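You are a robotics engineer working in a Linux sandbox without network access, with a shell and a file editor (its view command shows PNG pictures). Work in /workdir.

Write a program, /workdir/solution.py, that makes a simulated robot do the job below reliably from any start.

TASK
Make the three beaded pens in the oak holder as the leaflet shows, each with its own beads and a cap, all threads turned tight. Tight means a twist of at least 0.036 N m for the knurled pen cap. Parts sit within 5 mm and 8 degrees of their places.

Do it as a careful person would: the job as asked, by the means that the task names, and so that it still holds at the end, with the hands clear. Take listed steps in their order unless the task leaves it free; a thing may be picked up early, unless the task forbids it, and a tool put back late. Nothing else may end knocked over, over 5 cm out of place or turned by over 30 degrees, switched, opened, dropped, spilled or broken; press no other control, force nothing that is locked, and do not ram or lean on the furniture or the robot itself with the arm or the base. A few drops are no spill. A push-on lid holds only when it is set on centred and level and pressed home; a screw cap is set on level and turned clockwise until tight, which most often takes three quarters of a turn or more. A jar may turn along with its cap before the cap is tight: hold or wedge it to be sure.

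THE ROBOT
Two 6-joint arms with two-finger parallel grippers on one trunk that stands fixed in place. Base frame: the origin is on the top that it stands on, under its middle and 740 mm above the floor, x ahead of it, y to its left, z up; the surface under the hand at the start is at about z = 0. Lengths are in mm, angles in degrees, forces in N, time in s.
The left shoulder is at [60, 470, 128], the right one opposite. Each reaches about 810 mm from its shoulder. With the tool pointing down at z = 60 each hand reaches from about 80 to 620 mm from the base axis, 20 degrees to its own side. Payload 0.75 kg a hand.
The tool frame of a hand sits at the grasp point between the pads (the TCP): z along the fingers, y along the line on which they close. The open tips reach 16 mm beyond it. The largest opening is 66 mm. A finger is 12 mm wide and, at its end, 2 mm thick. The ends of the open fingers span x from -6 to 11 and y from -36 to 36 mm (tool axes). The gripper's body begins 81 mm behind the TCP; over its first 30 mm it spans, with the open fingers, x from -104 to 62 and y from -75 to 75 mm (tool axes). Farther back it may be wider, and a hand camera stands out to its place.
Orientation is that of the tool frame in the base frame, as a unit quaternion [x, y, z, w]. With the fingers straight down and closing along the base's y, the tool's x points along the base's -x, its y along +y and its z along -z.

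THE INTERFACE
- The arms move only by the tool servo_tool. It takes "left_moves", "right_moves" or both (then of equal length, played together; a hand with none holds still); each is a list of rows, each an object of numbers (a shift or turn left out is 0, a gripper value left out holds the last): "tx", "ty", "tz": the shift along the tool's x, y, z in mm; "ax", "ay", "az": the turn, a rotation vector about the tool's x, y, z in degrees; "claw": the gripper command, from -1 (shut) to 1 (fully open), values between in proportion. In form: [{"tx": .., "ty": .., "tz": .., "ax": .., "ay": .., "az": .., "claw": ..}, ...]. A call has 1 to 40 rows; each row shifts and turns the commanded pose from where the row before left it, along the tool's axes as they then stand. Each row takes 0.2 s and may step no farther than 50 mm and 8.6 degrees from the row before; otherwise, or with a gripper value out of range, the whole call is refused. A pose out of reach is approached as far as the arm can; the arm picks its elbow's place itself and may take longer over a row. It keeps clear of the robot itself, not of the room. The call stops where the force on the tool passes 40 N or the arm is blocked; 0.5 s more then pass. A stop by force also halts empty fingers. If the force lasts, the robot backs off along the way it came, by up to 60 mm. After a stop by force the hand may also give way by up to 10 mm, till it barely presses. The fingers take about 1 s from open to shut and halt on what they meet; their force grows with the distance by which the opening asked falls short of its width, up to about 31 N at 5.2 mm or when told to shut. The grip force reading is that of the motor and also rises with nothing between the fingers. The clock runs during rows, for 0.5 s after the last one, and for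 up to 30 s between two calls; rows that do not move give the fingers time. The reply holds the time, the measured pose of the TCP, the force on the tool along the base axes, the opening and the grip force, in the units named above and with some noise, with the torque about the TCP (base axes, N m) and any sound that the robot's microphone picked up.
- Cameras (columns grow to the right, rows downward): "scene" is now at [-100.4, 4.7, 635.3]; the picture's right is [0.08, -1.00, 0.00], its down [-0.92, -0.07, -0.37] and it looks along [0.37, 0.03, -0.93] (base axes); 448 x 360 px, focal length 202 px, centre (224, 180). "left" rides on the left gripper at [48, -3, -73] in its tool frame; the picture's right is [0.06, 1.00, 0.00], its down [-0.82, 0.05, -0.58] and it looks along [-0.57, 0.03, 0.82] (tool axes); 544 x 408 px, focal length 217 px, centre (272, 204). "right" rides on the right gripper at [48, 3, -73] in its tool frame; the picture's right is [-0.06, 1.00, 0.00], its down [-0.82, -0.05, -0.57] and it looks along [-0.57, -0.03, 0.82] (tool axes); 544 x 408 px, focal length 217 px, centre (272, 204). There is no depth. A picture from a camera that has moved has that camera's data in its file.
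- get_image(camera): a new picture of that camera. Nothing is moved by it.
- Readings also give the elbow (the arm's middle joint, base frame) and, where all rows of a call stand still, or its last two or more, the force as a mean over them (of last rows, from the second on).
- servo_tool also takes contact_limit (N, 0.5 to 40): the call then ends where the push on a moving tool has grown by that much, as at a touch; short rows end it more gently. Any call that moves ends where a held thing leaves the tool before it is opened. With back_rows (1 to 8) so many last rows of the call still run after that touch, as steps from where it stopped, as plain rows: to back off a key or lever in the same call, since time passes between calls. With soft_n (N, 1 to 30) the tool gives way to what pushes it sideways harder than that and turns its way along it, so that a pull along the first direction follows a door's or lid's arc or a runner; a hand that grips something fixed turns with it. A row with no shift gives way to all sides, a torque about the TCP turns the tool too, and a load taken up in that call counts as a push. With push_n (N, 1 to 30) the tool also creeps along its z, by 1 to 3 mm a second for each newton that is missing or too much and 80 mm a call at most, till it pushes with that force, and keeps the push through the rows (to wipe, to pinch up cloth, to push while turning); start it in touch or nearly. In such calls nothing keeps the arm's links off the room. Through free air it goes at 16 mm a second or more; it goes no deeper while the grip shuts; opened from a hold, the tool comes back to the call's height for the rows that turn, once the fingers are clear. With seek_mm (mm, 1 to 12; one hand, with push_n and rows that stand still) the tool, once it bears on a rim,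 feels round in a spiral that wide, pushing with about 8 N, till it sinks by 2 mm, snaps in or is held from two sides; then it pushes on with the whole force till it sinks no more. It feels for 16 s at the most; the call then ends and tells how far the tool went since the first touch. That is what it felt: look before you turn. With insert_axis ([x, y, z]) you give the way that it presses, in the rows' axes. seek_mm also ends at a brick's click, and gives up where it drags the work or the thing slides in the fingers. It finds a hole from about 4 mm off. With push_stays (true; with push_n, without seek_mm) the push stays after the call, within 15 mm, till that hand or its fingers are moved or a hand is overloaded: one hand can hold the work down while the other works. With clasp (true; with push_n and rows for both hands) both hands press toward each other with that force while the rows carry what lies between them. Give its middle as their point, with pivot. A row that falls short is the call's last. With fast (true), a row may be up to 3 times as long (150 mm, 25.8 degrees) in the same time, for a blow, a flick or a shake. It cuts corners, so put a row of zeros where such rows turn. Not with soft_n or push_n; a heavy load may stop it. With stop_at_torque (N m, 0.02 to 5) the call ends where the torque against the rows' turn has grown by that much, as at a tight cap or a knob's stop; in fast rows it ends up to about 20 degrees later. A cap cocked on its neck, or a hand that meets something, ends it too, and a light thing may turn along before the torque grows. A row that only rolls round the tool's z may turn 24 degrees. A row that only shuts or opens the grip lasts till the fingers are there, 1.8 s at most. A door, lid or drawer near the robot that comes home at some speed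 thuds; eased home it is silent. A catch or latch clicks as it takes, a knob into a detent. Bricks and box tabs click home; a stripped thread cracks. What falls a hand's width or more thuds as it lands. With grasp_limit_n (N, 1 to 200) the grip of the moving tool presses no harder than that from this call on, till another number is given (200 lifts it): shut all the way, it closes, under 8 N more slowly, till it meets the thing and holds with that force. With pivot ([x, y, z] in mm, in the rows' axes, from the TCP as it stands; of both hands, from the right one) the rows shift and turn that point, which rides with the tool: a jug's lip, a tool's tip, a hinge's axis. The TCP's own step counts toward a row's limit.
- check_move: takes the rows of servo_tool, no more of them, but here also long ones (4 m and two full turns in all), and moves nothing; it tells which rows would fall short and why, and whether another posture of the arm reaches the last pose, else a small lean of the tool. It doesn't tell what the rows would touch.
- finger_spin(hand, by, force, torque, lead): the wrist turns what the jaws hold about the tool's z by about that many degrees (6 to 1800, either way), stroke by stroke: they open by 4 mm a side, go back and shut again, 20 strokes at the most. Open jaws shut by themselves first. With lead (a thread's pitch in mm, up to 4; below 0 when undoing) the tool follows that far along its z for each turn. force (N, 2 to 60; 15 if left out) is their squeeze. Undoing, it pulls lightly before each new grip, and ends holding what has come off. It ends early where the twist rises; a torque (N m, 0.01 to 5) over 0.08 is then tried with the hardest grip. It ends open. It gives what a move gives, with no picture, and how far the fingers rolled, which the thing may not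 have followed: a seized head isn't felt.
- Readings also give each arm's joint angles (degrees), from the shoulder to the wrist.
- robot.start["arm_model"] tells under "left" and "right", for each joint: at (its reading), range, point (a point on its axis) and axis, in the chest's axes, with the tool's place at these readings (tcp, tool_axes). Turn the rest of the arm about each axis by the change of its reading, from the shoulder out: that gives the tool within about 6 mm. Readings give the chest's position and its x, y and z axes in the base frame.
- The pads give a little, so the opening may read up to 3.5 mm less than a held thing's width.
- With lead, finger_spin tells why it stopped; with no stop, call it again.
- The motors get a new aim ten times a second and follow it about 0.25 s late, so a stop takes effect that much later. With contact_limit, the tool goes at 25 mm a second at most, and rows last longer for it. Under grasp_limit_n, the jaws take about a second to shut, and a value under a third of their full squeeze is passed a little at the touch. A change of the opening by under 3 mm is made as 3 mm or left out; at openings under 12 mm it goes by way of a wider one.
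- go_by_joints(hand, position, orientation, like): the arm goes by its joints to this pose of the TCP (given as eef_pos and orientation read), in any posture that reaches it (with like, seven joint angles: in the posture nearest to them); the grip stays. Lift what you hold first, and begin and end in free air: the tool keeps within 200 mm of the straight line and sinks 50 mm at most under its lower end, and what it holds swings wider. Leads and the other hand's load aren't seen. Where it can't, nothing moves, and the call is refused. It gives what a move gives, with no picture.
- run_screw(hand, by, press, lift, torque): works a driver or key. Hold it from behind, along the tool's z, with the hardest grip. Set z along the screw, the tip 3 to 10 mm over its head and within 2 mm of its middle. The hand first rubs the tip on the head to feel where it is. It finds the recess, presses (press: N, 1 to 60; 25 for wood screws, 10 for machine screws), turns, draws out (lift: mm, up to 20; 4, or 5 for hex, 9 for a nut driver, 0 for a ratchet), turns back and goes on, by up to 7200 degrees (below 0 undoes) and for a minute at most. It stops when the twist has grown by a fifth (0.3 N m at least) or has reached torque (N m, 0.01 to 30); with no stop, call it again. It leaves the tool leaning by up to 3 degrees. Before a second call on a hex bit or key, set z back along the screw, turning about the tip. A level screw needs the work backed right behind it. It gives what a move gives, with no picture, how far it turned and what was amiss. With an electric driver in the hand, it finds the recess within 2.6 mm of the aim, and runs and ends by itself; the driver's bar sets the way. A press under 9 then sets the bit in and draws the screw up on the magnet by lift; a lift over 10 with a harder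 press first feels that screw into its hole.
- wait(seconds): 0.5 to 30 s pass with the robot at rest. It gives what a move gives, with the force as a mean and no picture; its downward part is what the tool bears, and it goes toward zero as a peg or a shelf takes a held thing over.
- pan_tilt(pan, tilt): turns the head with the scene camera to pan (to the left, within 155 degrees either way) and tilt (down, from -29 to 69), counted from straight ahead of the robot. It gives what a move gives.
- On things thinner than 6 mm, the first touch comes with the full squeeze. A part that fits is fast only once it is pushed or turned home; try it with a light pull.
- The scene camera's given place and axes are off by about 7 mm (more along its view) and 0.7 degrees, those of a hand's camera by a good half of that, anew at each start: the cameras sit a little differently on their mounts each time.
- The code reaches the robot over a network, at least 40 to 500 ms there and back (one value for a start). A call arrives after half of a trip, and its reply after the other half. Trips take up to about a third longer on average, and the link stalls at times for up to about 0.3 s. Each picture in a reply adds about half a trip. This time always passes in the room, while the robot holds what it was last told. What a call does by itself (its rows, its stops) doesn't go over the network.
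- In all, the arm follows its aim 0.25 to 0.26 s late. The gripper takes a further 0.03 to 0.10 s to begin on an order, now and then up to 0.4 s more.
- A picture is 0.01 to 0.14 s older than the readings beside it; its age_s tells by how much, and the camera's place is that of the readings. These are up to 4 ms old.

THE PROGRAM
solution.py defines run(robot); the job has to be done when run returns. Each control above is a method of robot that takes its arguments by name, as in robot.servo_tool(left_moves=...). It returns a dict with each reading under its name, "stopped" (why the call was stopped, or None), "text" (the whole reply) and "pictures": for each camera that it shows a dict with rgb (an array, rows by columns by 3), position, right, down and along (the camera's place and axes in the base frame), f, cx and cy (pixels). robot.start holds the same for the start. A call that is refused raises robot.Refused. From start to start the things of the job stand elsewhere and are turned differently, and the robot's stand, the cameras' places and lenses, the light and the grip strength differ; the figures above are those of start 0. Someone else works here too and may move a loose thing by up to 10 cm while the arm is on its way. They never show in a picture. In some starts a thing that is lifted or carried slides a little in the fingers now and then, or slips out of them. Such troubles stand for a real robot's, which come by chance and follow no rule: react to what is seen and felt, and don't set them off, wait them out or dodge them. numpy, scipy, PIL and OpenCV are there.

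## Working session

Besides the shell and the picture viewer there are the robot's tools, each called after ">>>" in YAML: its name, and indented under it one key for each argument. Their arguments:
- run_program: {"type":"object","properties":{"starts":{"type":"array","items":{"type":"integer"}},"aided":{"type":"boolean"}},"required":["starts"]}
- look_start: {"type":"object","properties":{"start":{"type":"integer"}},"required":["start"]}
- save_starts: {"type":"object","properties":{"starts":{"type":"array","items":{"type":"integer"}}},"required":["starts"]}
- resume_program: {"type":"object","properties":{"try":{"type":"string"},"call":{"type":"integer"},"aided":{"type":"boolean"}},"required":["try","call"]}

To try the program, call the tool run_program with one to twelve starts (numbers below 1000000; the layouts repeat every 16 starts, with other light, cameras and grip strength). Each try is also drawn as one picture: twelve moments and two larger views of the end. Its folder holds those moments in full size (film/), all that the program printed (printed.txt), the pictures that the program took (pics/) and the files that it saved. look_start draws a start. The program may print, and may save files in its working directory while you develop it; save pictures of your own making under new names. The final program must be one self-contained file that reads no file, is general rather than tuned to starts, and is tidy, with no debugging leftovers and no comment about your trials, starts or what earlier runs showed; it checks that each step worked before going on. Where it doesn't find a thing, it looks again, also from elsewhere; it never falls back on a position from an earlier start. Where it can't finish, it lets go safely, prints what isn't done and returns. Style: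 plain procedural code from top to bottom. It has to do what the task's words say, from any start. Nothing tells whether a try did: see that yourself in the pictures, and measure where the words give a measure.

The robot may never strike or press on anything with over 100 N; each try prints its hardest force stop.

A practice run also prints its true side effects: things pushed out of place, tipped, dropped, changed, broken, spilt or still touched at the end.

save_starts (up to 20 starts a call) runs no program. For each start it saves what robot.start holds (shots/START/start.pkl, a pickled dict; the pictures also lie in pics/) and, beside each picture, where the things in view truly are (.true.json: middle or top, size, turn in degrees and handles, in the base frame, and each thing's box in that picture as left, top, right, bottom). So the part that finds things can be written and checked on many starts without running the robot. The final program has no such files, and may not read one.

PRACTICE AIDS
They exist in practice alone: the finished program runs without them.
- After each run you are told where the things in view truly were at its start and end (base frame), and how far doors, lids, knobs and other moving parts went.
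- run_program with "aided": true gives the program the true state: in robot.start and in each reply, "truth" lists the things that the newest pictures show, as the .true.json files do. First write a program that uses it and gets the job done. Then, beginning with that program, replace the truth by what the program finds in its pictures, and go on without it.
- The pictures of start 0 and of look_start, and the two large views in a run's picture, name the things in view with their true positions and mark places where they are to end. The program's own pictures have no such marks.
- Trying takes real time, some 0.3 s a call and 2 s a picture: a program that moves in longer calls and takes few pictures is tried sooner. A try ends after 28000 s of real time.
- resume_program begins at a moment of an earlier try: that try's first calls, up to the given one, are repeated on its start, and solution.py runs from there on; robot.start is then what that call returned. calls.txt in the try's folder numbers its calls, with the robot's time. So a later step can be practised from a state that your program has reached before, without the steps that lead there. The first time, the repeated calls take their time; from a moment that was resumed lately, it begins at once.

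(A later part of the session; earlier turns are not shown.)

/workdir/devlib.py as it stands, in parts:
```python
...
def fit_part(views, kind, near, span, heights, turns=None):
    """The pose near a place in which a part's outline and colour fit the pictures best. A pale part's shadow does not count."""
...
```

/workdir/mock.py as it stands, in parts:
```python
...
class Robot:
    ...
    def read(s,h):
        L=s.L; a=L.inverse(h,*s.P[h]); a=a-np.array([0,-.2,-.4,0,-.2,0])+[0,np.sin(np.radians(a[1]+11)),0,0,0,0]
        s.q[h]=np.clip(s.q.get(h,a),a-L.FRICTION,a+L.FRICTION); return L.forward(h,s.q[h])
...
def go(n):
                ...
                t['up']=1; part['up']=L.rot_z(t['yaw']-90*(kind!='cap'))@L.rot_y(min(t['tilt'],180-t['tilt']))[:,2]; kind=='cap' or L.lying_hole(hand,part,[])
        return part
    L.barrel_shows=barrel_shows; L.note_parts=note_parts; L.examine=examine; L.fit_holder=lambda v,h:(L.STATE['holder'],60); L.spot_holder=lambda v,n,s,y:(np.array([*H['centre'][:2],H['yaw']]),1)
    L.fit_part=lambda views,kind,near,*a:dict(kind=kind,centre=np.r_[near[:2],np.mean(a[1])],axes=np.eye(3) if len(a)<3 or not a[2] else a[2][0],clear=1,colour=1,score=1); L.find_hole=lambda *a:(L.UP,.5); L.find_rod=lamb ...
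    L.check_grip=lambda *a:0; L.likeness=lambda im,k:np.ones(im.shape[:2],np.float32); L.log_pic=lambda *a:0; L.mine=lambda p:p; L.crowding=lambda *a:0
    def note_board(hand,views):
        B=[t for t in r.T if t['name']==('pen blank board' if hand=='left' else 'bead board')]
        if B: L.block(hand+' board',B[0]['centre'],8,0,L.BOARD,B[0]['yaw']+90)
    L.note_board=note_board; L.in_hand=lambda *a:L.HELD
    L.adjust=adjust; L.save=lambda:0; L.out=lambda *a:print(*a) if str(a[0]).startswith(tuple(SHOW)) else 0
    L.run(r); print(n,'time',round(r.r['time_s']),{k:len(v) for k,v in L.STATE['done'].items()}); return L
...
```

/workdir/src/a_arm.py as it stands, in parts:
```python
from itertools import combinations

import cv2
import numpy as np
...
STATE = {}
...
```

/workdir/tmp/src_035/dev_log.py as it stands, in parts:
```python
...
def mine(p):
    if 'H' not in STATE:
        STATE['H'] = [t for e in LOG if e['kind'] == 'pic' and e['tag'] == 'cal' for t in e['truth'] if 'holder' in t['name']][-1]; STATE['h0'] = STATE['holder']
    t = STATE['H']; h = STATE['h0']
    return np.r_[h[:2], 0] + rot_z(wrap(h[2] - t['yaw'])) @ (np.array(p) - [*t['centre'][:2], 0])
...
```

```bash
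cd /workdir && cat src/d_parts.py src/e_survey.py
```

```text
# ---------------------------------------------------------------- beads and caps

LEAN = 29  # of a hand whose camera is straight above what it holds
HELD = np.array([3., 0, 10])  # where the middle of a bead or cap is held, in the tool's frame
HUES = dict(purple=271, pink=334, red=1, orange=23, brown=22, yellow=49, green=121, blue=226, teal=172)
SHAPES = dict(purple='round', pink='round', black='round', brown='round', white='cube', yellow='cube', blue='cube',
              orange='faceted', red='faceted', green='faceted', cap='cap')
LOOK_ALIKE = dict(white='cap', cap='white')
FIELD = grid(np.arange(-20, 560, 1.25), np.arange(-600, 600, 1.25), [12]).reshape(464, 960, 3)


def rings(profile, count, turned=0):
    """Corners of a body with count sides, from the (radius, height) pairs of its profile."""
    return np.array([radius * level(turned + angle) + height * UP
                     for radius, height in profile for angle in np.arange(count) * 360 / count])


CORNERS = dict(round=rings([(np.sqrt(81 - z * z), z) for z in (-8, -6, -3, 0, 3, 6, 8)], 20),
               cube=np.concatenate([grid(*np.roll([[-8, 8], [-7, 7], [-7, 7]], k, 0)) for k in range(3)]),
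               faceted=rings([(6.5, -8), (10, -3.7), (10, 3.7), (6.5, 8)], 6, 30),
               cap=rings([(7, -8), (7, 2), (6.2, 4), (4.7, 6), (2, 7.7)], 20))
LYING = rot_y(90)
RESTING = dict(round=[np.eye(3)],
               cube=[rot_z(yaw) for yaw in range(0, 90, 9)],
               faceted=[rot_z(yaw) for yaw in range(0, 60, 10)] + [rot_z(yaw) @ LYING for yaw in range(0, 180, 10)],
               cap=[np.eye(3)] + [rot_z(yaw) @ LYING for yaw in range(0, 360, 12)])


def ramp(values, low, high):
    return np.clip((values - low) / (high - low), 0, 1)


def likeness(colours, kind):
    """How well colours fit a kind of part, from zero to one."""
    flat = cv2.cvtColor(colours.reshape(-1, 1, 3).astype(np.float32), cv2.COLOR_RGB2HSV)
    hue, saturation, value = np.moveaxis(flat.reshape(colours.shape), -1, 0)
    if kind not in HUES:
        bright = dict(white=ramp(value, .3, .5), cap=ramp(value, .12, .3), black=ramp(value, .36, .24))[kind]
        return bright * ramp(saturation * value / (value + .15), .24, .12)
    strong = dict(orange=ramp(saturation, .57, .67), brown=ramp(saturation, .67, .6) * ramp(value, .75, .62)).get(kind, 1)
    return ramp(np.abs(wrap(hue - HUES[kind])), 24 if kind in ('green', 'blue', 'purple', 'teal') else 15, 7) * ramp(saturation, .22, .36) * strong


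def changes(image, blur):
    """How fast the colours change from pixel to pixel, as a tensor: xx, xy and yy."""
    soft = cv2.GaussianBlur(np.log(image + .12), (0, 0), blur)
    dx, dy = (cv2.Sobel(soft, cv2.CV_32F, *order) / 8 for order in ((1, 0), (0, 1)))
    return np.dstack([(dx * dx).mean(2), (dx * dy).mean(2), (dy * dy).mean(2)])


def edge_strength(tensor, normal):
    """By how much the colours change faster along a normal than across it."""
    x, y = normal[..., 0], normal[..., 1]
    along = tensor[..., 0] * x * x + 2 * tensor[..., 1] * x * y + tensor[..., 2] * y * y
    across = tensor[..., 0] + tensor[..., 2] - along
    return np.maximum(np.sqrt(np.abs(along)) - np.sqrt(np.abs(across)) / 2, 0)


def disc(inner, outer):
    """A kernel that takes the mean over a ring of the table's map."""
    radius = norm(grid(np.arange(-14, 15), np.arange(-14, 15))).reshape(29, 29) * 1.25
    kernel = ((radius >= inner) & (radius <= outer)).astype(np.float32)
    return kernel / kernel.sum()


def chart(views, field):
    """Maps of how much each place of the field looks like each kind of part, and like bare felt."""
    counts = np.zeros(field.shape[:2], np.float32)
    maps = {kind: counts.copy() for kind in (*SHAPES, 'felt')}
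    for view in views:
        seen = norm(field - view['place']) < 1.45 * view['place'][2]
        area = ndimage.find_objects(seen.astype(int))[0]
        pixels = project(view, field[area])
        flat, free = sample(view['image'], pixels), sample(view['free'], pixels)
        tensor, sides = changes(flat, .7), []
        for angle in np.arange(16) * 22.5:
            normal = level(angle)[:2].astype(np.float32)
            strength = edge_strength(tensor, normal)
            shifts = [np.c_[np.eye(2), -normal * radius / 1.25] for radius in (6.8, 8, 9.2, 10.5)]
            sides.append(np.max([cv2.warpAffine(strength, shift, free.shape[::-1]) for shift in shifts], 0))
        outlined = np.sort(sides, 0)[:8].mean(0)
        weight = (ndimage.minimum_filter(free, 17, mode='constant') > .99) * seen[area]
        counts[area] += weight
        maps['felt'][area] += cv2.filter2D(ramp(flat.max(2), .65, .55) * ramp(np.ptp(flat, axis=2), .15, .1), -1, disc(0, 17)) ** 4 * weight
        for kind in SHAPES:
            like = likeness(flat, kind)
            score = cv2.filter2D(like, -1, disc(2.5, 6.5))
            if kind in HUES:
                score = score - 2 * cv2.filter2D(like, -1, disc(14, 17))
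            else:
                score = score ** 3 * np.sqrt(outlined / .1).clip(0, 1.3)
            maps[kind][area] += cv2.dilate(score.clip(0), np.ones((3, 3))) * weight
    return {kind: cv2.GaussianBlur(maps[kind] / (counts + .25), (0, 0), 1.5) for kind in maps}


def silhouette(view, corners, centre):
    """Pixels round a convex body, counted from that of its centre, and the outward normals there."""
    hull = cv2.convexHull((project(view, centre + corners) - project(view, centre)).astype(np.float32))[:, 0]
    sides = np.roll(hull, -1, 0) - hull
    ends = np.cumsum(norm(sides))
    marks = (np.arange(36) + .5) / 36 * ends[-1]
    k = np.searchsorted(ends, marks)
    return hull[k] + sides[k] * (1 - (ends[k] - marks) / norm(sides[k]))[:, None], unit(sides[k, ::-1] * [1, -1])


def lit(view):
    """Zero where the picture is much darker than round about, as in a part's shadow, else one."""
    value = view['image'].max(2)
    around = cv2.medianBlur((170 * value).clip(0, 255).astype(np.uint8), 61).astype(np.float32) / 170
    return ramp(value / (around + .01), .5, .75)


def outline_shows(values, normals):
    """How clearly an outline shows at each of its points, from the changes of colour there."""
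    return np.sqrt(edge_strength(values, normals).clip(0, .16) / .1)


def upright(kind):
    return [axes for axes in RESTING[SHAPES[kind]] if axes[2, 2] > .9]


def fit_part(views, kind, near, span, heights, turns=None):
    """The pose near a place in which a part's outline and colour fit the pictures best. A pale part's shadow does not count."""
    layers = [np.dstack([changes(view['image'], .9), view['free']]) for view in views]
    likes = [likeness(view['image'], kind) for view in views]
    trusts = [lit(view) if kind in LOOK_ALIKE else np.ones_like(view['free']) for view in views]
    corners = CORNERS[SHAPES[kind]]

    def best_of(centres, turns):
        fits = []
        for axes in turns:
            clear, trusted, colour, shown = np.zeros((4, len(centres)))
            for view, layer, like, trust in zip(views, layers, likes, trusts):
                rim, normals = silhouette(view, corners @ axes.T, centres.mean(0))
                middles = project(view, centres)[:, None]
                values = sample(layer, middles + rim)
                shows = outline_shows(values, normals) * values[..., 3]
                clear += shows.sum(1)
                trusted += (shows * sample(trust, middles + .8 * rim)).sum(1)
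                shown += values[..., 3].sum(1)
                colour += sample(like, middles + .7 * rim[::2]).mean(1) / len(views)
            shown = np.maximum(shown, 20 * len(views))
            score = trusted / shown + colour
            k = score.argmax()
            fits.append(dict(kind=kind, centre=centres[k], axes=axes, clear=clear[k] / shown[k], score=score[k]))
        return max(fits, key=lambda fit: fit['score'])

    steps = np.arange(-span, span + .1, 1)
    part = best_of(grid(near[0] + steps, near[1] + steps, heights), turns or RESTING[SHAPES[kind]])
    for step in (.5, .2, .1):
        steps = np.arange(-2, 3) * step
        part = best_of(part['centre'] + grid(steps, steps, 2 * steps if len(heights) > 1 else [0]),
                       [rot_z(6 * yaw) @ part['axes'] for yaw in steps])
    inside = [sample(like, project(view, part['centre']) + .8 * silhouette(view, corners @ part['axes'].T, part['centre'])[0])
              for view, like in zip(views, likes)]
    return dict(part, colour=np.percentile(inside, 25 if kind == 'cap' else 60))


def fit_cap(views, near, heights):
    """The pose of a cap near a place. It glitters, unlike flat things, and where it lies, the lines of its knurl run along its axis."""
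    steps = np.arange(-8, 8.1, .4)
    top = grid(steps, steps, [5]).reshape(41, 41, 3)
    standing = fit_part(views, 'cap', near, 9, heights, upright('cap'))
    tensors = [changes(sample(view['image'], project(view, standing['centre'] + top)), .5) for view in views]
    yy, xy, xx = np.mean(tensors, 0)[norm(top[..., :2]) < 6].mean(0)
    axis = heading([xx - yy, 2 * xy]) / 2 + 90
    lying = fit_part(views, 'cap', near, 9, heights, [rot_z(axis + yaw) @ LYING for yaw in (0, 180)])
    cap = lying if lying['score'] + np.hypot(xx - yy, 2 * xy) / (xx + yy) - .38 > standing['score'] else standing
    out('   cap', np.sqrt(xx + yy), np.hypot(xx - yy, 2 * xy) / (xx + yy), standing['score'], lying['score'])  #DEV
    return dict(cap, clear=cap['clear'] + 3 * min(np.sqrt(xx + yy) - .05, .05))


def fits(part):
    return part['clear'] > .6 and part['colour'] > .5


def find_hole(views, centre, ends):
    """Of the directions in which a bead's hole may end, the one at which a dark spot shows best, and its contrast."""
    across = unit(np.cross(ends, [.8, .6, .013]))
    ring = np.stack([across * c + np.cross(ends, across) * s for c, s, _ in map(level, range(0, 360, 45))], 1)
    total, weights = np.zeros((2, len(ends)))
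    for view in views:
        value, toward = view['image'].max(2), unit(view['place'] - centre)
        facing = ends @ toward
        outer = ends * np.sign(facing)[:, None]
        inside = sample(value, project(view, centre + 7.3 * outer[:, None] + 1.1 * ring)).mean(1)
        around = np.percentile(sample(value, project(view, centre + 7.6 * outer[:, None] + 3.9 * ring)), 25, axis=1)
        weight = ramp(np.abs(facing), .35, .7)
        total, weights = total + weight * (around - inside) / (around + .04), weights + weight
    contrast = total / np.maximum(weights, .7)
    return ends[contrast.argmax()], contrast.max()


# ---------------------------------------------------------------- finding things

OUTLOOKS = np.array([[130, 170, 0], [250, 150, 0], [370, 150, 0], [485, 150, 0], [485, 380, 0], [370, 380, 0], [250, 380, 0], [150, 300, 0]])
PEN_GRIP, PEN_HALF = 82, 69  # the height of the middle of a pen in its block, and half its length
BOARD = (127.5, 107.5)  # from the middle of a felt board to that of its rim
ROD_TIP, COLLAR = 143, 89  # heights on a pen in the holder


def nearer(place):
    return 'left' if place[1] > 0 else 'right'


def look_down(hand, target):
    """A picture of the table around a place, from high above."""
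    options = [(8 * abs(level(yaw)[1]) + abs(lean - 12) / 3, grip_axes(yaw, lean)) for yaw in YAWS for lean in (-20, -5, 12, 30)]
    return look_around(hand, target, [grid([8], [0], [205])], options, 66, least=10)


def barrel_shows(views, colour, places):
    """How well the barrel of an upright pen shows at each of some places."""
    total, seen = np.zeros((2, len(places)))
    for view in views:
        toward = unit((view['place'] - places) * [1, 1, 0])[:, None]
        barrel, across = places[:, None] + 3 * toward + np.arange(-9, 10, 6)[:, None] * UP, 12 * np.cross(UP, toward)
        like, free = likeness(view['image'], colour), sample(view['free'], project(view, barrel))
        middle, left, right = (sample(like, project(view, barrel + side * across)) for side in (0, 1, -1))
        total, seen = total + ((middle - left - right) * free).mean(1), seen + free.mean(1)
    return total / (seen + .3)


def peaks(scores, field, spacing, least):
    """The places of a field with the highest scores near them, the best first."""
    found = (scores == cv2.dilate(scores, np.ones((spacing, spacing)))) & (scores > least) & (field[..., 0] < 540)
    out('   peaks', [(round(float(s), 2), *p[:2].round().tolist()) for s, p in sorted(zip(scores[found], field[found]), key=lambda x: -x[0])[:5]])  #DEV
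    places = field[found][np.argsort(-scores[found])]
    taken = [name for name in STATE['blocks'] if 'clutter' in name or 'foot' in name]
    return list(places[gaps(places, taken).min(1) > -8][:8])


def note_pens(views):
    """Note where the pens may stand that are not yet in the holder, and the block that they stand in."""
    STATE['pens'], field = {}, FIELD[::2, ::2] + 48 * UP
    for colour in DESIGN:
        if colour not in STATE['done']:
            STATE['blocks'].pop(colour + ' pen', None)
            scores = barrel_shows(views, colour, field.reshape(-1, 3)).reshape(field.shape[:2])
            out('pen', colour)  #DEV
            STATE['pens'][colour] = [place * [1, 1, 0] for place in peaks(cv2.GaussianBlur(scores, (0, 0), 1), field, 21, .3)]
            for place in STATE['pens'][colour][:1]:
                out('  ', err(colour + ' pen', place))  #DEV
                block(colour + ' pen', place, 151, 10)
    row = sorted((places[0] for places in STATE['pens'].values() if places), key=lambda place: place[1])
    if len(row) == len(DESIGN):
        block('pen block', (row[0] + row[-1]) / 2, 46, 5, (90, 15), heading(row[-1] - row[0]))


def note_board(hand, views):
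    """Note the felt board on a hand's side, a little smaller than it is, from its thin wooden rim."""
    field, (total, counts) = FIELD - 4 * UP, np.zeros((2, *FIELD.shape[:2]), np.float32)
    for view in views:
        pixels = project(view, field)
        weight = sample(view['free'], pixels) * (norm(field - view['place']) < 1.45 * view['place'][2]) * (view['hand'] == hand)
        total, counts = total + weight * sample(ramp(tints(view)[0], .1, .5), pixels), counts + weight
    wood, patch, fits = total / (counts + .1), grid(*[np.arange(-130, 131) * 1.25] * 2, [0]), []
    for yaw in np.arange(-16, 16.1, .5):
        off_rim = np.abs((np.abs(patch @ rot_z(yaw))[:, :2] - BOARD).max(1)).reshape(261, 261)
        rim, beside = ramp(off_rim, 3.5, 1.5), (np.abs(off_rim - 8) < 2.5)
        scores = cv2.filter2D(wood, -1, rim / rim.sum() - beside / beside.sum(), borderType=cv2.BORDER_CONSTANT)
        scores *= field[..., 1] * SIDE[hand] > 0
        fits.append((scores.max(), yaw, *field.reshape(-1, 3)[scores.argmax()]))
    score, yaw, *place = max(fits)
    out('board', hand, score, np.array(place), yaw, [(mine(t[1]), t[2]) for t in tshow('board')])  #DEV
    if score > .3:
        block(hand + ' board', place, 8, 0, BOARD, yaw)


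def note_part(place):
    """A loose part is noted smaller than it is, so that the hand keeps off it where it can."""
    block(('part', *place[:2]), place, place[2] + 3, 3)


def unnote_parts(place, reach):
    """Forget the loose parts near a place."""
    STATE['blocks'] = {name: box for name, box in STATE['blocks'].items() if name[0] != 'part' or norm(box[:2] - place[:2]) > reach}
    STATE['parts'] = {kind: [other for other in places if norm(other - place) > reach] for kind, places in STATE['parts'].items()}


def free_place(hand):
    """Where a part can be put on the felt, with room all round."""
    places, felt = STATE['felt'][:, :3] + 4 * UP, STATE['felt'][:, 3]
    room = gaps(places * [1, 1, 0], [name for name in STATE['blocks'] if name not in BOARDS]).min(1)
    return places[np.argmax(np.minimum(room, 60) + 100 * felt - norm(places - [310, 260 * SIDE[hand], 16]) / 6)]


def failures(place):
    """The yaws of the hand with which grips have failed at a place."""
    return [yaw for other, yaw in STATE['failed'] if norm(other[:2] - place[:2]) < 12]


def note_parts(views):
    """Note the places where each kind of bead and the caps may lie, the likeliest first."""
    unnote_parts(UP, np.inf)
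    solid = [name for name in STATE['blocks'] if name in ('holder', 'pen block')]
    field = FIELD + HOLDER_TOP * UP * (gaps(FIELD.reshape(-1, 3), solid).min(1) < -2).reshape(*FIELD.shape[:2], 1)
    maps = chart(views, field)
    STATE.update(parts={}, felt=np.c_[FIELD[::4, ::4].reshape(-1, 3), maps.pop('felt')[::4, ::4].ravel()])
    for kind, scores in maps.items():
        out('found', kind)  #DEV
        STATE['parts'][kind] = sorted(peaks(scores, field, 17, .25), key=lambda place: len(failures(place)))
    for kind, places in STATE['parts'].items():
        for place in places[:3 if kind in ('cap', 'brown') else 1]:
            note_part(place)


def survey():
    """Look over the whole table with both hands, and note what is where."""
    block('the unknown', [300, 0], 150, 900)
    tag('survey')  #DEV
    views = []
    for hand in HANDS:
        use(hand)
        for place in OUTLOOKS * [1, SIDE[hand], 0] + STATE['chance'].uniform(-20, 20, OUTLOOKS.shape) * [1, 1, 0]:
            try:
                views += look_down(hand, place)
            except NoWay:
                continue
    del STATE['blocks']['the unknown']
    find_holder(use(nearer(STATE['holder'])))
    for hand in HANDS:
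        note_board(hand, views)
    note_pens(views)
    note_parts(views)
```

```bash
cd /workdir && cat src/f_pick.py src/g_pens.py
```

```text
# ---------------------------------------------------------------- taking and putting down

WIDTHS = dict(round=(14.5, 19), cube=(13, 17.5), faceted=(14, 21), cap=(11, 14.4), pen=(7.3, 11.7), rough=(9, 24))  # readings of the opening
ENDS = np.array([rot_z(yaw) @ rot_y(tilt)[:, 2] for tilt in range(0, 91, 5) for yaw in np.arange(0, 360, 300 / (tilt + .5))])


def spot_at(lean, rise, side=0., ahead=0.):
    """Where a thing is in the tool's frame before the hand has come down to it."""
    return HELD + grip_axes(0, lean).T @ [ahead, side, -rise]


def least_lean(hand, target, leans):
    """The first of some leans with which the hand gets a little beyond a target."""
    beyond = target + 20 * level(outward(hand, target))
    enough = [lean for lean in leans if sum(leeway(viewpoint(hand, beyond, grip_axes(yaw, lean), HELD)) > 4 for yaw in YAWS) > 2]
    return (enough + [leans[-1]])[0]


def rise(hand, height, width=None):
    """Go straight up by a height."""
    drive(hand, upward(hand, read_joints(hand), pose(hand)[0][2] + height), width)


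def check_grip(hand, shape):
    if not WIDTHS[shape][0] < opening(hand) < WIDTHS[shape][1]:
        raise Trouble('the %s hand has no proper hold of its part' % hand)


def grasp(hand, centre, axes, shape, height):
    """Come down from just above a thing, shut the fingers on it and lift it by a height."""
    goal = viewpoint(hand, centre, axes, HELD)
    try:
        arrive(hand, goal, viewpoint(hand, centre + 20 * UP, axes, HELD) - goal, 1)
        set_jaws(hand, 0)
        out('grip', shape, opening(hand), 'height', pose(hand)[0][2] - true_pose(hand, goal)[0][2])  #DEV
        check_grip(hand, shape)
    except Trouble:
        let_go(hand, height)
        raise
    STATE[hand].update(up=pose(hand)[1].T @ UP, origin=(centre, axes, height))
    rise(hand, height)
    check_grip(hand, shape)


def let_go(hand, height):
    """Open the fingers and go up."""
    set_jaws(hand, 32)
    STATE[hand].update(load=np.zeros((0, 3)), origin=None)
    rise(hand, height)


def put_down(hand, centre, axes, height):
    """Lower the held thing from a height to a place, and let go of it."""
    above, goal = (viewpoint(hand, centre + gap * UP, axes, HELD) for gap in (height, 1))
    travel(hand, above)
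    arrive(hand, goal, above - goal, 3)
    let_go(hand, height)


def put_back(hand):
    """Put what a hand holds back where it was taken, and leave the hand open."""
    if STATE[hand]['origin'] and opening(hand) > 5:
        carefully(rise, hand, 30)
        carefully(put_down, hand, *STATE[hand]['origin'])
    if STATE[hand]['origin'] or opening(hand) < 25:
        let_go(hand, 30)


def lying_hole(hand, part, views):
    """The direction of the hole of a bead that shows none from above, from pictures taken aslant."""
    shape, first = SHAPES[part['kind']], heading(part['axes'][:, 1])
    spot, ends = spot_at(-25, 28), ENDS
    if shape != 'round':
        ends = np.array([level(first + yaw) for yaw in ((0, 90) if shape == 'cube' else range(0, 180, 5))])
    for facing in (first, first + 90):
        options = [(abs(wrap(2 * (yaw - facing))) / 6 + abs(lean + 25) / 2, grip_axes(yaw, lean)) for yaw in YAWS for lean in (-25, -15, -5)]
        axes = carefully(choose, hand, part['centre'], [spot], options, 66)
        if axes is not None:
            views = views + [look_at(hand, part['centre'], axes, spot, 66)]
    part = fit_part(views, part['kind'], part['centre'], 2, part['centre'][2] + np.arange(-4, 5, 2))
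    return part, *find_hole(views[-2:], part['centre'], ends)


def examine(hand, kind, near):
    """A close look at what may be a part: its pose with the direction that is to point up, or None."""
    choices = [[spot_at(LEAN, height, side) for side in (-apart, apart, 0)] for height, apart in ((32, 30), (32, 12), (75, 12))]
    options = [(abs(lean - LEAN), grip_axes(yaw, lean)) for yaw in YAWS for lean in (LEAN, 38, 10, -10)]
    tag('top ' + kind)  #DEV
    views, heights = look_around(hand, near, choices, options, 66), near[2] + np.array([-4, 0, 4])
    part = fit_cap(views, near, heights) if kind == 'cap' else fit_part(views, kind, near, 9, heights)
    up, contrast = find_hole(views, part['centre'], ENDS[ENDS[:, 2] > .5])
    out('examine', kind, part['centre'], 'clear', part['clear'], 'colour', part['colour'], up, contrast, part['axes'][:, 2], err(kind, part['centre']))  #DEV
    if not fits(part) or kind in LOOK_ALIKE and fit_part(views, LOOK_ALIKE[kind], near, 9, heights)['score'] > part['score'] + .05:
        return None
    turns = [part['axes']]
    if kind == 'cap':
        up = part['axes'][:, 2]
    elif contrast > .3 and up[2] > (.94 if SHAPES[kind] == 'round' else .8):
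        up, turns = UP, upright(kind)
    elif contrast < .3:
        tag('side ' + kind)  #DEV
        part, up, contrast = lying_hole(hand, part, views)
        turns = [part['axes']]
        out('lying', part['centre'], part['clear'], up, contrast, err(kind, part['centre']))  #DEV
        if contrast < .15 and kind not in HUES and part['clear'] < .8:
            return None
    height, name = floor(part['centre'])
    out('   on', name, part['centre'][2] - height - 8)  #DEV
    return dict(fit_part(views, kind, part['centre'], 2, [height + 8], turns), up=up, floor=name, view=views[-1],
                sure=kind == 'cap' or contrast > .15)


def crowding(part, yaw):
    """How much of the ground that the fingers sweep is taken by a board's pins."""
    swept = grid(np.arange(-7, 8), np.r_[-19:-11, 12:20], [-5]) @ rot_z(yaw).T + part['centre']
    pins = ramp(cv2.morphologyEx(part['view']['image'].max(2), cv2.MORPH_TOPHAT, np.ones((7, 7))), .1, .25)
    return min(sample(pins, project(part['view'], swept)).mean() * 100, 8)


def grip_yaws(part):
    """The yaws of the hand with which the fingers get a good hold of a part."""
    shape, first = SHAPES[part['kind']], heading(part['axes'][:, 1])
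    if shape in ('faceted', 'cap') and part['up'][2] < .5:
        return heading(part['up']) + np.arange(0, 360, 90 if shape == 'faceted' else 180)
    return first + np.arange(0, 360, dict(cube=90, faceted=60).get(shape, 10))


def pick(hand, part, grips, rough=False):
    """Take a part with the best of some (drawback, yaw, lean) grips, and return that grip. A rough grip makes do with less room."""
    centre = part['centre']
    unnote_parts(centre, 14)
    options = [(drawback + crowding(part, yaw) + 8 * sum(abs(wrap(2 * (yaw - tried))) < 40 for tried in failures(centre)), grip_axes(yaw, lean))
               for drawback, yaw, lean in grips]
    axes = choose(hand, centre, [HELD, HELD + [-8, 0, 25]], options, 32, [part['floor']] + [hand + ' shoulder'] * rough)
    grip = next(grip for grip, option in zip(grips, options) if option[1] is axes)
    STATE['failed'].append((centre, grip[1]))
    tag('hover ' + part['kind'])  #DEV
    again = fit_part([look_at(hand, centre, axes, spot_at(grip[2], 25), 32)], part['kind'], centre, 3, [centre[2]], [part['axes']])
    out('hover', again['centre'] - centre, again['clear'], again['colour'], 'grip', np.array(grip))  #DEV
    if again['colour'] < .5:
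        raise Trouble('the %s part is no longer there' % part['kind'])
    grasp(hand, again['centre'], axes, 'rough' if rough else SHAPES[part['kind']], 30)
    STATE['failed'] = [(place, yaw) for place, yaw in STATE['failed'] if norm(place - centre) > 20]
    STATE[hand]['load'] = HELD + CORNERS['cube']
    return grip


def set_aside(hand, lean):
    """Put the held part down on the felt, where there is room all round. Returns that place."""
    place = free_place(hand)
    put_down(hand, place, choose(hand, place, [HELD, spot_at(lean, 30)], [(0, grip_axes(yaw, lean)) for yaw in YAWS], 32, BOARDS), 30)
    return place


def stand_up(hand, part):
    """Take a lying part across its axis, and put it down with the hand tipped over. Returns its new place."""
    up = part['up']
    tilt = np.degrees(np.arccos(up[2]))
    swings = {heading(-up): tilt, heading(up): 180 - tilt if tilt > 80 and part['kind'] != 'cap' else -tilt}
    after = {(yaw, lean): np.clip(lean - swing, -44, 38) for yaw, swing in swings.items() for lean in (38, 29, 10, -10, -30, -42)}
    rest = {(yaw, lean): abs(lean - after[yaw, lean] - swings[yaw]) for yaw, lean in after}
    _, yaw, lean = pick(hand, part, [(rest[grip] / 3 + abs(grip[1] - LEAN) / 10, *grip) for grip in rest if rest[grip] < 18])
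    return set_aside(hand, after[yaw, lean])


def move_aside(hand, part):
    """Bring a part, in whatever grip there is room for, to where the hand has more room. Returns its new place."""
    good = grip_yaws(part)
    yaws = good[0] + np.arange(0, 360, 7.5)
    grips = [(np.abs(wrap(yaw - good)).min() / 3 + abs(lean - 10) / 10, yaw, lean) for yaw in yaws for lean in (38, 29, 10, -10, -30)]
    return set_aside(hand, pick(hand, part, grips, rough=True)[2])


def take_upright(hand, part, lean):
    """Take a part if it stands and there is room for that. Else put it so that it can be taken. Returns its last place."""
    if part['sure'] and len(failures(part['centre'])) < 2:
        try:
            if part['up'][2] < .99:
                return stand_up(hand, part)
            pick(hand, part, [(0, yaw, lean) for yaw in grip_yaws(part)])
            return part['centre']
        except NoWay as trouble:
            out('no way:', trouble)  #DEV
            if STATE[hand]['origin']:
                raise
    return move_aside(hand, part)


def fetch(kind, target):
    """Take a bead or cap upright, in a grip with which it can be brought to a target. Returns the hand."""
    while STATE['parts'][kind]:
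        near = STATE['parts'][kind].pop(0)
        hand = use(nearer(near))
        for attempt in range(8):
            part = carefully(examine, hand, kind, near)
            if part is None:
                break
            place = carefully(take_upright, hand, part, least_lean(hand, target, (LEAN, 36, 42)))
            if place is None:
                put_back(hand)
            elif STATE[hand]['origin']:
                return hand
            else:
                near = place
    raise Trouble('no %s part was found' % kind)

# ---------------------------------------------------------------- the pens

def rod_spots(lean):
    """Three spots of the tool's frame at which the camera sees a rod's tip past the fingers, from directions that cross."""
    eye = grip_axes(0, lean) @ (MOUNT['left'][0] - HELD)
    return [spot_at(lean, 24, 42 * level(way)[1], eye[0] + 42 * level(way)[0]) for way in (-55, 0, 55)]


def rod_views(hand, tip, axes, lean, width=None):
    return [look_at(hand, tip, axes, spot, width) for spot in rod_spots(lean)]


def find_rod(views, near, span, bare=20):
    """The place of a rod's tip near a given one, and how well it shows: as a bright disc, with two edges where it is bare."""
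    layers = [np.dstack([changes(view['image'], .7), cv2.GaussianBlur(np.log(view['image'].min(2) + .2), (0, 0), .7)]) for view in views]
    ring, shaft = rings([(1, 0)], 12), -np.linspace(.2, 1, 9)[:, None] * bare * UP
    for step, count, heights in ((.4, span / .4, [-3, -1.5, 0, 1]), (.1, 4, [-.8, -.4, 0, .4, .8])):
        steps = np.arange(-count, count + .1) * step
        tips = near + grid(steps, steps, heights)
        scores = np.zeros((3, len(tips)))
        for view, layer in zip(views, layers):
            def around(offsets):
                return sample(layer, project(view, tips)[:, None] + project(view, near + offsets) - project(view, near))

            def strength(offsets, normals):
                return outline_shows(around(offsets), unit(project(view, near + normals) - project(view, near)))

            across = unit(np.cross(UP, near - view['place']))
            scores[0] += np.sqrt(strength(shaft + 1.5 * across, across) * strength(shaft - 1.5 * across, across)).mean(1)
            scores[1] += strength(1.6 * ring, ring).mean(1)
            scores[2] += np.tanh(around(1.1 * ring)[..., 3].mean(1) - around(2.4 * ring)[..., 3].mean(1))
        best = scores.sum(0).argmax()
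        near = tips[best]
    out('   rod terms', scores[:, best] / len(views))  #DEV
    return near, scores[:, best].sum() / len(views)


def fetch_pen(colour):
    """Draw a pen out of its block. Returns the hand and its lean."""
    name = colour + ' pen'
    while STATE['pens'][colour]:
        near = STATE['pens'][colour].pop(0)
        hand = use(nearer(near))
        lean = least_lean(hand, socket(colour) + 170 * UP, (12, 20, 29))
        spots = [HELD] + [spot + spot_at(lean, PEN_HALF) - HELD for spot in rod_spots(lean)]
        axes = choose(hand, near + PEN_GRIP * UP, spots, [(0, grip_axes(yaw, lean)) for yaw in YAWS], 32, [name])
        tag('pen ' + colour)  #DEV
        views = rod_views(hand, near + (PEN_GRIP + PEN_HALF) * UP, axes, lean, 32)
        tip, score = find_rod(views, near + (PEN_GRIP + PEN_HALF) * UP, 7)
        centre = tip - PEN_HALF * UP
        out('look at pen', colour, tip - near, score, barrel_shows(views, colour, centre[None] - 22 * UP), err(name, centre))  #DEV
        if score > 1.2 and barrel_shows(views, colour, centre[None] - 22 * UP)[0] > .3:
            travel(hand, viewpoint(hand, centre, axes, spot_at(lean, 88)), 32)
            del STATE['blocks'][name]
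            drive(hand, straight(hand, read_joints(hand), viewpoint(hand, centre, axes, spot_at(lean, 20)), 20))
            grasp(hand, centre, axes, 'pen', 60)
            STATE[hand]['load'] = HELD + np.linspace(-PEN_HALF, 30, 6)[:, None] * STATE[hand]['up']
            return hand, lean
    raise Trouble('the %s pen was not found' % colour)


def insert_pen(colour):
    """Bring a pen into its hole of the holder."""
    hand, lean = fetch_pen(colour)
    find_holder(hand)
    lowest = (HOLDER_TOP + PEN_HALF - 24) * UP
    spots = [HELD, spot_at(lean, 50), spot_at(lean, 80)]
    STATE[hand]['load'], load = np.zeros((0, 3)), STATE[hand]['load']
    axes = choose(hand, socket(colour) + lowest, spots, [(0, grip_axes(yaw, lean)) for yaw in YAWS], 32)
    STATE[hand]['load'] = load
    tag('over ' + colour)  #DEV
    travel(hand, viewpoint(hand, socket(colour) + lowest, axes, spots[1]))
    look(hand)  #DEV
    check_grip(hand, 'pen')
    start, goal = (viewpoint(hand, socket(colour) + lowest, axes, spot_at(lean, height)) for height in (46, 32))
    arrive(hand, goal, start - goal, 1)
    for height in (9, 0):
        goal = viewpoint(hand, socket(colour) + lowest, axes, spot_at(lean, height))
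        drive(hand, straight(hand, read_joints(hand), goal, 6))
        out('insert', pose(hand)[0] - true_pose(hand, goal)[0])  #DEV
        if pose(hand)[0][2] > true_pose(hand, goal)[0][2] + 10:
            raise Trouble('the %s pen does not go into its hole' % colour)
    let_go(hand, 80)


def inspect(colour):
    """Pictures of the top of a pen in the holder."""
    hand, tip = use(STATE['busy'] or nearer(socket(colour))), socket(colour) + ROD_TIP * UP
    return rod_views(hand, tip, choose(hand, tip, rod_spots(LEAN), [(0, grip_axes(yaw, LEAN)) for yaw in YAWS], 32), LEAN, 32)


def pen_is_in(colour):
    """Look whether a pen stands in its hole of the holder."""
    tag('pen in ' + colour)  #DEV
    tip, score = find_rod(inspect(colour), socket(colour) + ROD_TIP * UP, 7)
    out('PEN IN', colour, tip - socket(colour), score)  #DEV
    if score < 1.2:
        return False
    STATE['done'][colour] = []
    note_holder(STATE['holder'])
    return True
```

```bash
cd /workdir && cat src/h_thread.py src/i_caps.py src/j_run.py src/dev_log.py
```

```text
# ---------------------------------------------------------------- threading

RUN_UP = np.array([1.5, -2, -1.5, 1.5, 1.5, 1.5])
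HOVER = 7  # how far over a rod's tip a part is lined up


def in_hand(kind, views, lean):
    """The centre of the held part in the tool's frame. It lies midway between the fingers, and is sought along them."""
    corners = CORNERS[SHAPES[kind]] @ rot_z(90) @ grip_axes(0, lean)
    centres = HELD + np.arange(-7, 7.1, .1)[:, None] * grip_axes(0, lean)[0]
    scores = np.zeros(len(centres))
    for view in map(in_tool, views):
        image, (rim, normals) = view['image'], silhouette(view, corners, HELD)
        like = 2 * ramp(np.ptp(image, axis=2) / (image.max(2) + .2), .3, .15) if kind == 'cap' else likeness(image, kind)
        middles = project(view, centres)[:, None]
        values = sample(np.dstack([changes(image, .9), view['free']]), middles + rim)
        shows = outline_shows(values, normals) + sample(like, middles + .8 * rim) - sample(like, middles + 1.2 * rim)
        scores += (shows * values[..., 3]).sum(1) / np.maximum(values[..., 3].sum(1), 20)
    out('   in hand', scores.argmax() / 10 - 7, scores.max() / 3)  #DEV
    return centres[scores.argmax()]


def roll_in_hand(views, centre, lean):
    """The roll of the hand that sets a round bead upright, which the fingers may have turned as they shut. The hole's rim shows it."""
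    tensor, found = np.mean([changes(view['image'], .7) for view in views], 0), []
    for roll, ahead in grid(np.arange(-42, 43, 2), np.linspace(-1.2, 1.2, 5)):
        rim = project(in_tool(views[0]), centre + (rings([(2.5, 7.6)], 16) + [ahead, 0, 0]) @ grip_axes(0, lean, roll))
        found.append((outline_shows(sample(tensor, rim), unit(rim - rim.mean(0))).mean(), roll))
    out('   roll', *max(found))  #DEV
    return max(found)[1]


def on_rod(views, colour, kind, layer):
    """The pose that fits a part best at a layer on the rod of a pen."""
    centre = socket(colour) + (COLLAR + 9 + 16 * layer) * UP
    return fit_part(views, kind, centre, 4, [centre[2]], upright(kind))


def rod_tip(views, colour):
    """The place of the tip of a pen in the holder, or None. The top bead, if there is one, tells closely where to look."""
    beads = STATE['done'][colour]
    if not beads:
        tip, score = find_rod(views, socket(colour) + ROD_TIP * UP, 5)
        out('rod', tip - socket(colour), score)  #DEV
        return tip if score > 1.1 else None
    bead = on_rod(views, colour, beads[-1], len(beads) - 1)
    span, bare = (1.6, 20) if len(beads) < len(DESIGN[colour]) else (.8, 4)
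    tip, score = find_rod(views, np.r_[bead['centre'][:2], ROD_TIP], span, bare)
    out('top bead', bead['centre'] - socket(colour), bead['clear'], bead['colour'], 'rod', tip - socket(colour), score, err(colour + ' pen', tip))  #DEV
    return tip if fits(bead) else None


def dip(hand, goal, depth):
    """Come precisely to joint angles, then go down by the shoulder alone, in short steps, by a depth or till the hand stalls."""
    eased = arrive(hand, goal, RUN_UP, .4, 4) + FRICTION * np.sign(RUN_UP) * [.7, 0, .7, .7, .7, .7]
    top = true_pose(hand, goal)[0]
    lever = norm((top - SHOULDER[hand])[:2])
    for asked in np.arange(8, depth + 12, 4):
        follow(hand, [eased + [0, np.degrees((asked - back) / lever), 0, 0, 0, 0] for back in (4, 2, 0)])
        sunk = top[2] - pose(hand)[0][2]
        out('   dip', asked, sunk, pose(hand)[0] - top)  #DEV
        if sunk > depth or asked - sunk > 6:
            break


def look_across(hand, target):
    """A picture of a place over the holder from the side, from as near as there is room."""
    along = {yaw: abs(level(yaw - STATE['holder'][2])[0]) for yaw in YAWS}
    options = [(12 * along[yaw] + abs(lean + 60) / 5, grip_axes(yaw, lean)) for yaw in YAWS for lean in (-30, -45, -60, -72) if along[yaw] < .92]
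    return look_around(hand, target, grid([15], [0], [110, 160, 210])[:, None], options, 32, least=8)


def beads_stay(hand, colour):
    """Look with the other hand whether the bottom bead of a pen is at its usual height."""
    other = HANDS[hand == 'left']
    note_hand(hand, read_joints(hand))
    try:
        tag('pull')  #DEV
        views = look_across(other, socket(colour) + (COLLAR + 17) * UP)
    finally:
        carefully(park, other)
        unnote_hand()
    low, high = (on_rod(views, colour, DESIGN[colour][0], layer)['colour'] for layer in (0, 1))
    out('pull test', low, high, 'from', views[0]['place'] - socket(colour), STATE['holder'][2], tshow(colour + ' pen'))  #DEV
    return low > max(high, .5)


def cap_is_caught(hand, colour):
    """A cap goes on by only 3 mm, but then carries its pen. Lift it by the height of a bead to see that, and set the pen down again."""
    seat = read_joints(hand)
    rise(hand, 18)
    if carefully(beads_stay, hand, colour):
        return False
    drive(hand, straight(hand, read_joints(hand), seat, 5))
    return True


def bring_onto_rod(hand, kind, colour):
    """Bring the held part onto the rod of a pen."""
    up = STATE[hand]['up']
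    lean, roll = heading([-up[2], up[0]]), 0
    for attempt in range(7):
        tip, options = socket(colour) + ROD_TIP * UP, [(0, grip_axes(yaw, lean, roll)) for yaw in YAWS]
        axes = choose(hand, tip, [spot_at(lean, -5), spot_at(lean, 30, 0, -10)] + rod_spots(lean), options, 32, [colour + ' pen'])
        tag('rod %s %s' % (colour, kind))  #DEV
        views = rod_views(hand, tip, axes, lean)
        check_grip(hand, SHAPES[kind])
        tip, centre = rod_tip(views, colour), in_hand(kind, views, lean)
        needed = roll_in_hand(views, centre, lean) if SHAPES[kind] == 'round' else 0
        if tip is None:
            find_holder(hand)
        if tip is None or abs(needed - roll) > 7:
            roll = needed
            continue
        dip(hand, viewpoint(hand, tip + (HOVER + 8) * UP, axes, centre), HOVER + 9)
        place, axes = pose(hand)
        out('peck', kind, 'yaw', heading(axes[:, 0]), 'lean', lean, 'centre', (place + axes @ HELD)[2])  #DEV
        tag('peck ' + kind); look(hand); out('     truth', tshow(colour + ' pen'), err(kind, pose(hand)[0] + pose(hand)[1] @ HELD))  #DEV
        if cap_is_caught(hand, colour) if kind == 'cap' else (place + axes @ HELD)[2] < ROD_TIP + 3.5:
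            return
        rise(hand, ROD_TIP + 32 - pose(hand)[0][2])
    raise Trouble('the %s part does not go onto the rod' % kind)


def put_on(colour, kind):
    """Put a bead or a cap on the rod of a pen."""
    hand = fetch(kind, socket(colour) + 165 * UP)
    bring_onto_rod(hand, kind, colour)
    let_go(hand, 28)


def is_on(colour, kind):
    """Look whether a bead or a cap is the top one on the rod of a pen."""
    tag('is on ' + kind)  #DEV
    part = on_rod(inspect(colour), colour, kind, len(STATE['done'][colour]))
    out('THREADED', kind, part['clear'], part['colour'], part['centre'] - socket(colour), err(kind, part['centre']))  #DEV
    if fits(part):
        STATE['done'][colour].append(kind)
    return fits(part)


# ---------------------------------------------------------------- tightening the caps

CAP_HEIGHT, BARREL_HEIGHT = 147, 67  # where the two hands take hold of a pen in the holder
CAP_GRIP = np.array([2., 0, 11.5])  # where the middle of a cap is turned, in the tool's frame
THREAD = 1300  # degrees that the hand turns at least, for a little over three turns of thread


def plan_hold(hand, colour):
    """Joint angles on the way on which a hand reaches for a pen's barrel from the side, its camera low and facing the beads."""
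    barrel, spots = socket(colour) + BARREL_HEIGHT * UP, [HELD + [0, 0, back] for back in (50, 30, 12, 0)]
    options = [(abs(lean + 67) / 4, grip_axes(yaw, lean)) for yaw in YAWS for lean in (-60, -67, -74)]
    axes = choose(hand, barrel, spots, options, 32, [colour + ' pen'])
    return [viewpoint(hand, barrel, axes, spot) for spot in spots]


def plan_stroke(hand, colour):
    """The score and the hand's axes of the clockwise stroke about a cap that is longest, up to 100 degrees, and most upright."""
    plans = []
    for lean in (0, 8, -8, 15, -15, 22, -22, 29, -29):
        turns = [grip_axes(-yaw, lean) for yaw in YAWS]
        postures = [viewpoint(hand, socket(colour) + CAP_HEIGHT * UP, axes, CAP_GRIP) for axes in turns]
        slack = np.array([min(leeway(q), clearances(hand, [q], 32, [colour + ' pen']).min() - 3) for q in postures])
        for first, count in grid(range(len(YAWS)), range(5, 12)).astype(int):
            stroke = np.arange(first, first + count) % len(YAWS)
            if slack[stroke].min() > 4:
                plans.append((5 * count - abs(lean) + 2 * min(slack[stroke].min(), 18), [turns[k] for k in stroke]))
    if not plans:
        raise NoWay('the %s hand has no room to turn the cap of the %s pen' % (hand, colour))
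    return max(plans, key=lambda plan: plan[0])


def plan_hands(colour):
    """Which hand turns a cap and by what stroke, and which holds the pen and by what way."""
    plans = []
    for hand, other in (HANDS, HANDS[::-1]):
        try:
            way = plan_hold(other, colour)
            note_hand(other, way[-1])
            plans.append((*plan_stroke(hand, colour), hand, other, way))
        except NoWay:
            continue
        finally:
            unnote_hand()
    if not plans:
        raise NoWay('the two hands have no room at the %s pen' % colour)
    return max(plans, key=lambda plan: plan[0])[1:]


def find_cap(hand, colour):
    """The place of the middle of the cap on a pen."""
    tip = socket(colour) + ROD_TIP * UP
    axes = choose(hand, tip, rod_spots(LEAN), [(0, grip_axes(yaw, LEAN)) for yaw in YAWS], 32)
    tag('find cap')  #DEV
    cap = on_rod(rod_views(hand, tip, axes, LEAN, 32), colour, 'cap', len(DESIGN[colour]))
    out('cap', cap['centre'] - socket(colour), cap['clear'], cap['colour'], err('cap', cap['centre']))  #DEV
    if not fits(cap):
        raise Trouble('the cap of the %s pen is not there' % colour)
    return np.r_[cap['centre'][:2], CAP_HEIGHT]


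def is_tight(colour):
    """Whether a cap has had all its turns and the last strokes took clearly more twist than the first ones, or twice as many turns."""
    angles, twists = np.reshape(STATE['strokes'][colour], (-1, 2)).T
    if angles.sum() < THREAD:
        return False
    return np.median(twists[-3:]) > np.median(twists[angles.cumsum() < 900]) + .06 or angles.sum() >= 2 * THREAD


def turn_cap(hand, stroke, other, colour):
    """Turn a cap stroke by stroke till it is tight. From then on the pen slips round in the other hand."""
    cap, angle = find_cap(hand, colour), 10 * (len(stroke) - 1)
    way = [viewpoint(hand, cap, axes, CAP_GRIP) for axes in stroke]
    above = viewpoint(hand, cap + 14 * UP, stroke[0], CAP_GRIP)
    travel(hand, viewpoint(hand, cap + 25 * UP, stroke[0], CAP_GRIP), 32)
    for turned in range(0, THREAD + 700, angle):
        if is_tight(colour):
            return
        arrive(hand, way[0], above - way[0], 1.2)
        set_jaws(hand, 0)
        check_grip(hand, 'cap')
        check_grip(other, 'pen')
        if turned > 900: tag('stroke %s %d' % (colour, turned)); look(other)  #DEV
        place, axes = pose(hand)
        drive(hand, [viewpoint(hand, cap, later, (cap - place) @ axes * [1, 0, 1]) for later in stroke[1:]])
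        STATE['strokes'][colour].append((angle, STATE['reply'][hand + '_torque'][2]))
        out('stroke', turned + angle, 'spot', (cap - place) @ axes, (cap - pose(hand)[0]) @ pose(hand)[1], opening(hand), opening(other), [t[1:] for t in tshow(colour + ' pen') + tshow('cap') + tshow('holder') if norm(mine(t[1])[:2] - cap[:2]) < 9 or 'holder' in t[0]] * (turned > 900), STATE['reply'][hand + '_torque'][2])  #DEV
        set_jaws(hand, 32)
        drive(hand, way[-2::-1])


def tighten(colour):
    """Hold a pen's barrel with one hand, and turn its cap tight with the other."""
    find_holder(use(STATE['busy'] or nearer(socket(colour))))
    stroke, hand, other, way = plan_hands(colour)
    out('plan', hand, 'lean', heading([-stroke[0][2, 2], stroke[0][2, 0]]), 'yaw', heading(stroke[0][:, 0]), len(stroke), other, way[-1])  #DEV
    travel(use(other), way[0], 32)
    try:
        drive(other, way[1:3])
        arrive(other, way[-1], way[2] - way[-1], .8)
        set_jaws(other, 0)
        check_grip(other, 'pen')
        note_hand(other, way[-1])
        turn_cap(hand, stroke, other, colour)
    finally:
        carefully(let_go, hand, 30)
        carefully(park, hand)
        unnote_hand()
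        carefully(set_jaws, other, 32)
        carefully(drive, other, way[2::-1])


def close_pen(colour):
    """Put a cap on a pen unless it has one, and turn it tight."""
    if 'cap' not in STATE['done'][colour]:
        STATE['strokes'][colour] = []
        put_on(colour, 'cap')
        if not is_on(colour, 'cap'):
            raise Trouble('the cap did not stay on the %s pen' % colour)
    tighten(colour)


def is_closed(colour):
    """Look whether a pen has its cap, and tell whether that has been turned tight."""
    del STATE['done'][colour][len(DESIGN[colour]):]
    return is_on(colour, 'cap') and is_tight(colour)


# ---------------------------------------------------------------- the job

def free_hands():
    for hand in HANDS:
        carefully(put_back, hand)


def persist(act, check, *names):
    """Do a step until a look shows that it has worked, with a new survey of the table after each failure."""
    for attempt in range(6):
        if attempt:
            carefully(survey)
        carefully(act, *names)
        free_hands()
        if carefully(check, *names):
            return
    raise Trouble('six tries have failed')


def run(robot):
    steps = [('%s pen into the holder' % colour, insert_pen, pen_is_in, colour) for colour in DESIGN]
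    steps += [('%s bead onto the %s pen' % (beads[layer], colour), put_on, is_on, colour, beads[layer])
              for layer in range(3) for colour, beads in DESIGN.items()]
    steps += [('cap tight on the %s pen' % colour, close_pen, is_closed, colour) for colour in DESIGN]
    try:
        begin(robot)
        tag('cal')  #DEV
        calibrate()
        mine([0, 0, 0])  #DEV
        survey()
        while steps:
            persist(*steps[0][1:])
            steps.pop(0)
    except Trouble as trouble:
        print('Stopped: %s. Not done: %s.' % (trouble, '; '.join(step[0] for step in steps)))
        out('STOPPED', trouble, steps[0][0])  #DEV
        free_hands()
    else:
        print('All three pens are beaded, and their caps are tight.')
    for hand in HANDS:
        carefully(park, hand)

import pickle
np.set_printoptions(precision=2, suppress=True, linewidth=250)
LOG = []
def out(*a):
    print('%6.1f' % STATE['reply']['time_s'], *[round(float(x), 2) if isinstance(x, (float, np.floating)) else x for x in a], file=open('out.txt', 'a'))
def slim(r): return {k: v for k, v in r.items() if k not in ('pictures', 'truth', 'arm_model', 'text')}
def log_move(hand, aims, last):
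    r = STATE['reply']
    if last: LOG.append(dict(kind='move', h=hand, aim=aims[-1], r=slim(r)))
    extra = [l for l in r['text'].split('\n') if not l.startswith(('time_s', 'left_', 'right_', 'chest', 'head')) and 'joints allow' not in l and not l.startswith(('hardest', 'stops so'))]
    if extra: out('   text:', ' | '.join(extra)[:300])
def log_drive(hand, path, way):
    LOG[-1].update(path=np.array(path[-6:]), way=way, sag=STATE[hand]['sag'], q=read_joints(hand))
def log_pic(camera, reply):
    import sys, copy
    f = sys._getframe(2); names = []
    while f and len(names) < 4: names.append(f.f_code.co_name); f = f.f_back
    LOG.append(dict(kind='pic', h=camera, pic=reply['pictures'][camera], truth=reply.get('truth'), tag=STATE.get('tag', ''), by=[n for n in names if n != 'look'], r=slim(STATE['reply']),
                    arm=copy.deepcopy(STATE.get(camera)), holder=STATE.get('holder')))
    if reply.get('truth') is not None:
        STATE['truth'] = reply['truth']
def tag(t): STATE['tag'] = t
def truth(name):
    return [t for t in STATE.get('truth', []) if name in t['name']]
def tshow(name):
    return [(t['name'], t['centre'], t['yaw'], t['tilt']) for t in truth(name)]
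def mine(p):
    if 'H' not in STATE:
        STATE['H'] = [t for e in LOG if e['kind'] == 'pic' and e['tag'] == 'cal' for t in e['truth'] if 'holder' in t['name']][-1]; STATE['h0'] = STATE['holder']
    t = STATE['H']; h = STATE['h0']
    return np.r_[h[:2], 0] + rot_z(wrap(h[2] - t['yaw'])) @ (np.array(p) - [*t['centre'][:2], 0])
def err(name, p):
    T = [t for t in STATE.get('truth') or [] if (t['name'].startswith(name) and (name.endswith('pen') or t['name'].endswith('bead'))) or (name == 'cap' and t['name'].endswith('cap'))]
    if not T: return '-'
    t = min(T, key=lambda t: norm(mine(t['centre']) - p))
    return 'err', p - mine(t['centre']), t['tilt']
def save():
    for e in LOG:
        if e['kind'] == 'pic' and 'rgb' in e['pic']:
            e['pic'] = dict(e['pic']); e['png'] = cv2.imencode('.png', e['pic'].pop('rgb'))[1].tobytes()
    pickle.dump(LOG, open('log.pkl', 'wb'))
```

```bash
cd /workdir && python - <<'E'
import re
s=open('src/dev_log.py').read()
s=s.replace("def mine(p):\n    if 'H' not in STATE:","def mine(p):\n    if not STATE.get('truth'): return np.array(p, float)\n    if 'H' not in STATE:")
open('src/dev_log.py','w').write(s)
s=open('src/a_arm.py').read()
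s=s.replace("from itertools import combinations\n\n","")
open('src/a_arm.py','w').write(s)
s=open('mock.py').read()
s=s.replace("L.note_board=note_board;","L.roll_in_hand=lambda *a:0; L.fit_cap=lambda v,n,h:L.fit_part(v,'cap',n,9,h); L.note_board=note_board;")
open('mock.py','w').write(s)
E
python build.py dev exp.py && time SHOW=tight,TROUBLE,STOP,no,drift python mock.py 0 3 9 2>&1 | tail -40
```

```text
no red part was found
TROUBLE in put_on no red part was found
All three pens are beaded, and their caps are tight.
0 time 1166 {'pink': 4, 'teal': 4, 'purple': 4}
no way: the left hand has no way to [121. 339.   8.]
All three pens are beaded, and their caps are tight.
3 time 1241 {'pink': 4, 'teal': 4, 'purple': 4}
All three pens are beaded, and their caps are tight.
9 time 1225 {'pink': 4, 'teal': 4, 'purple': 4}
real	0m34.361s
user	0m34.125s
sys	0m0.653s
```

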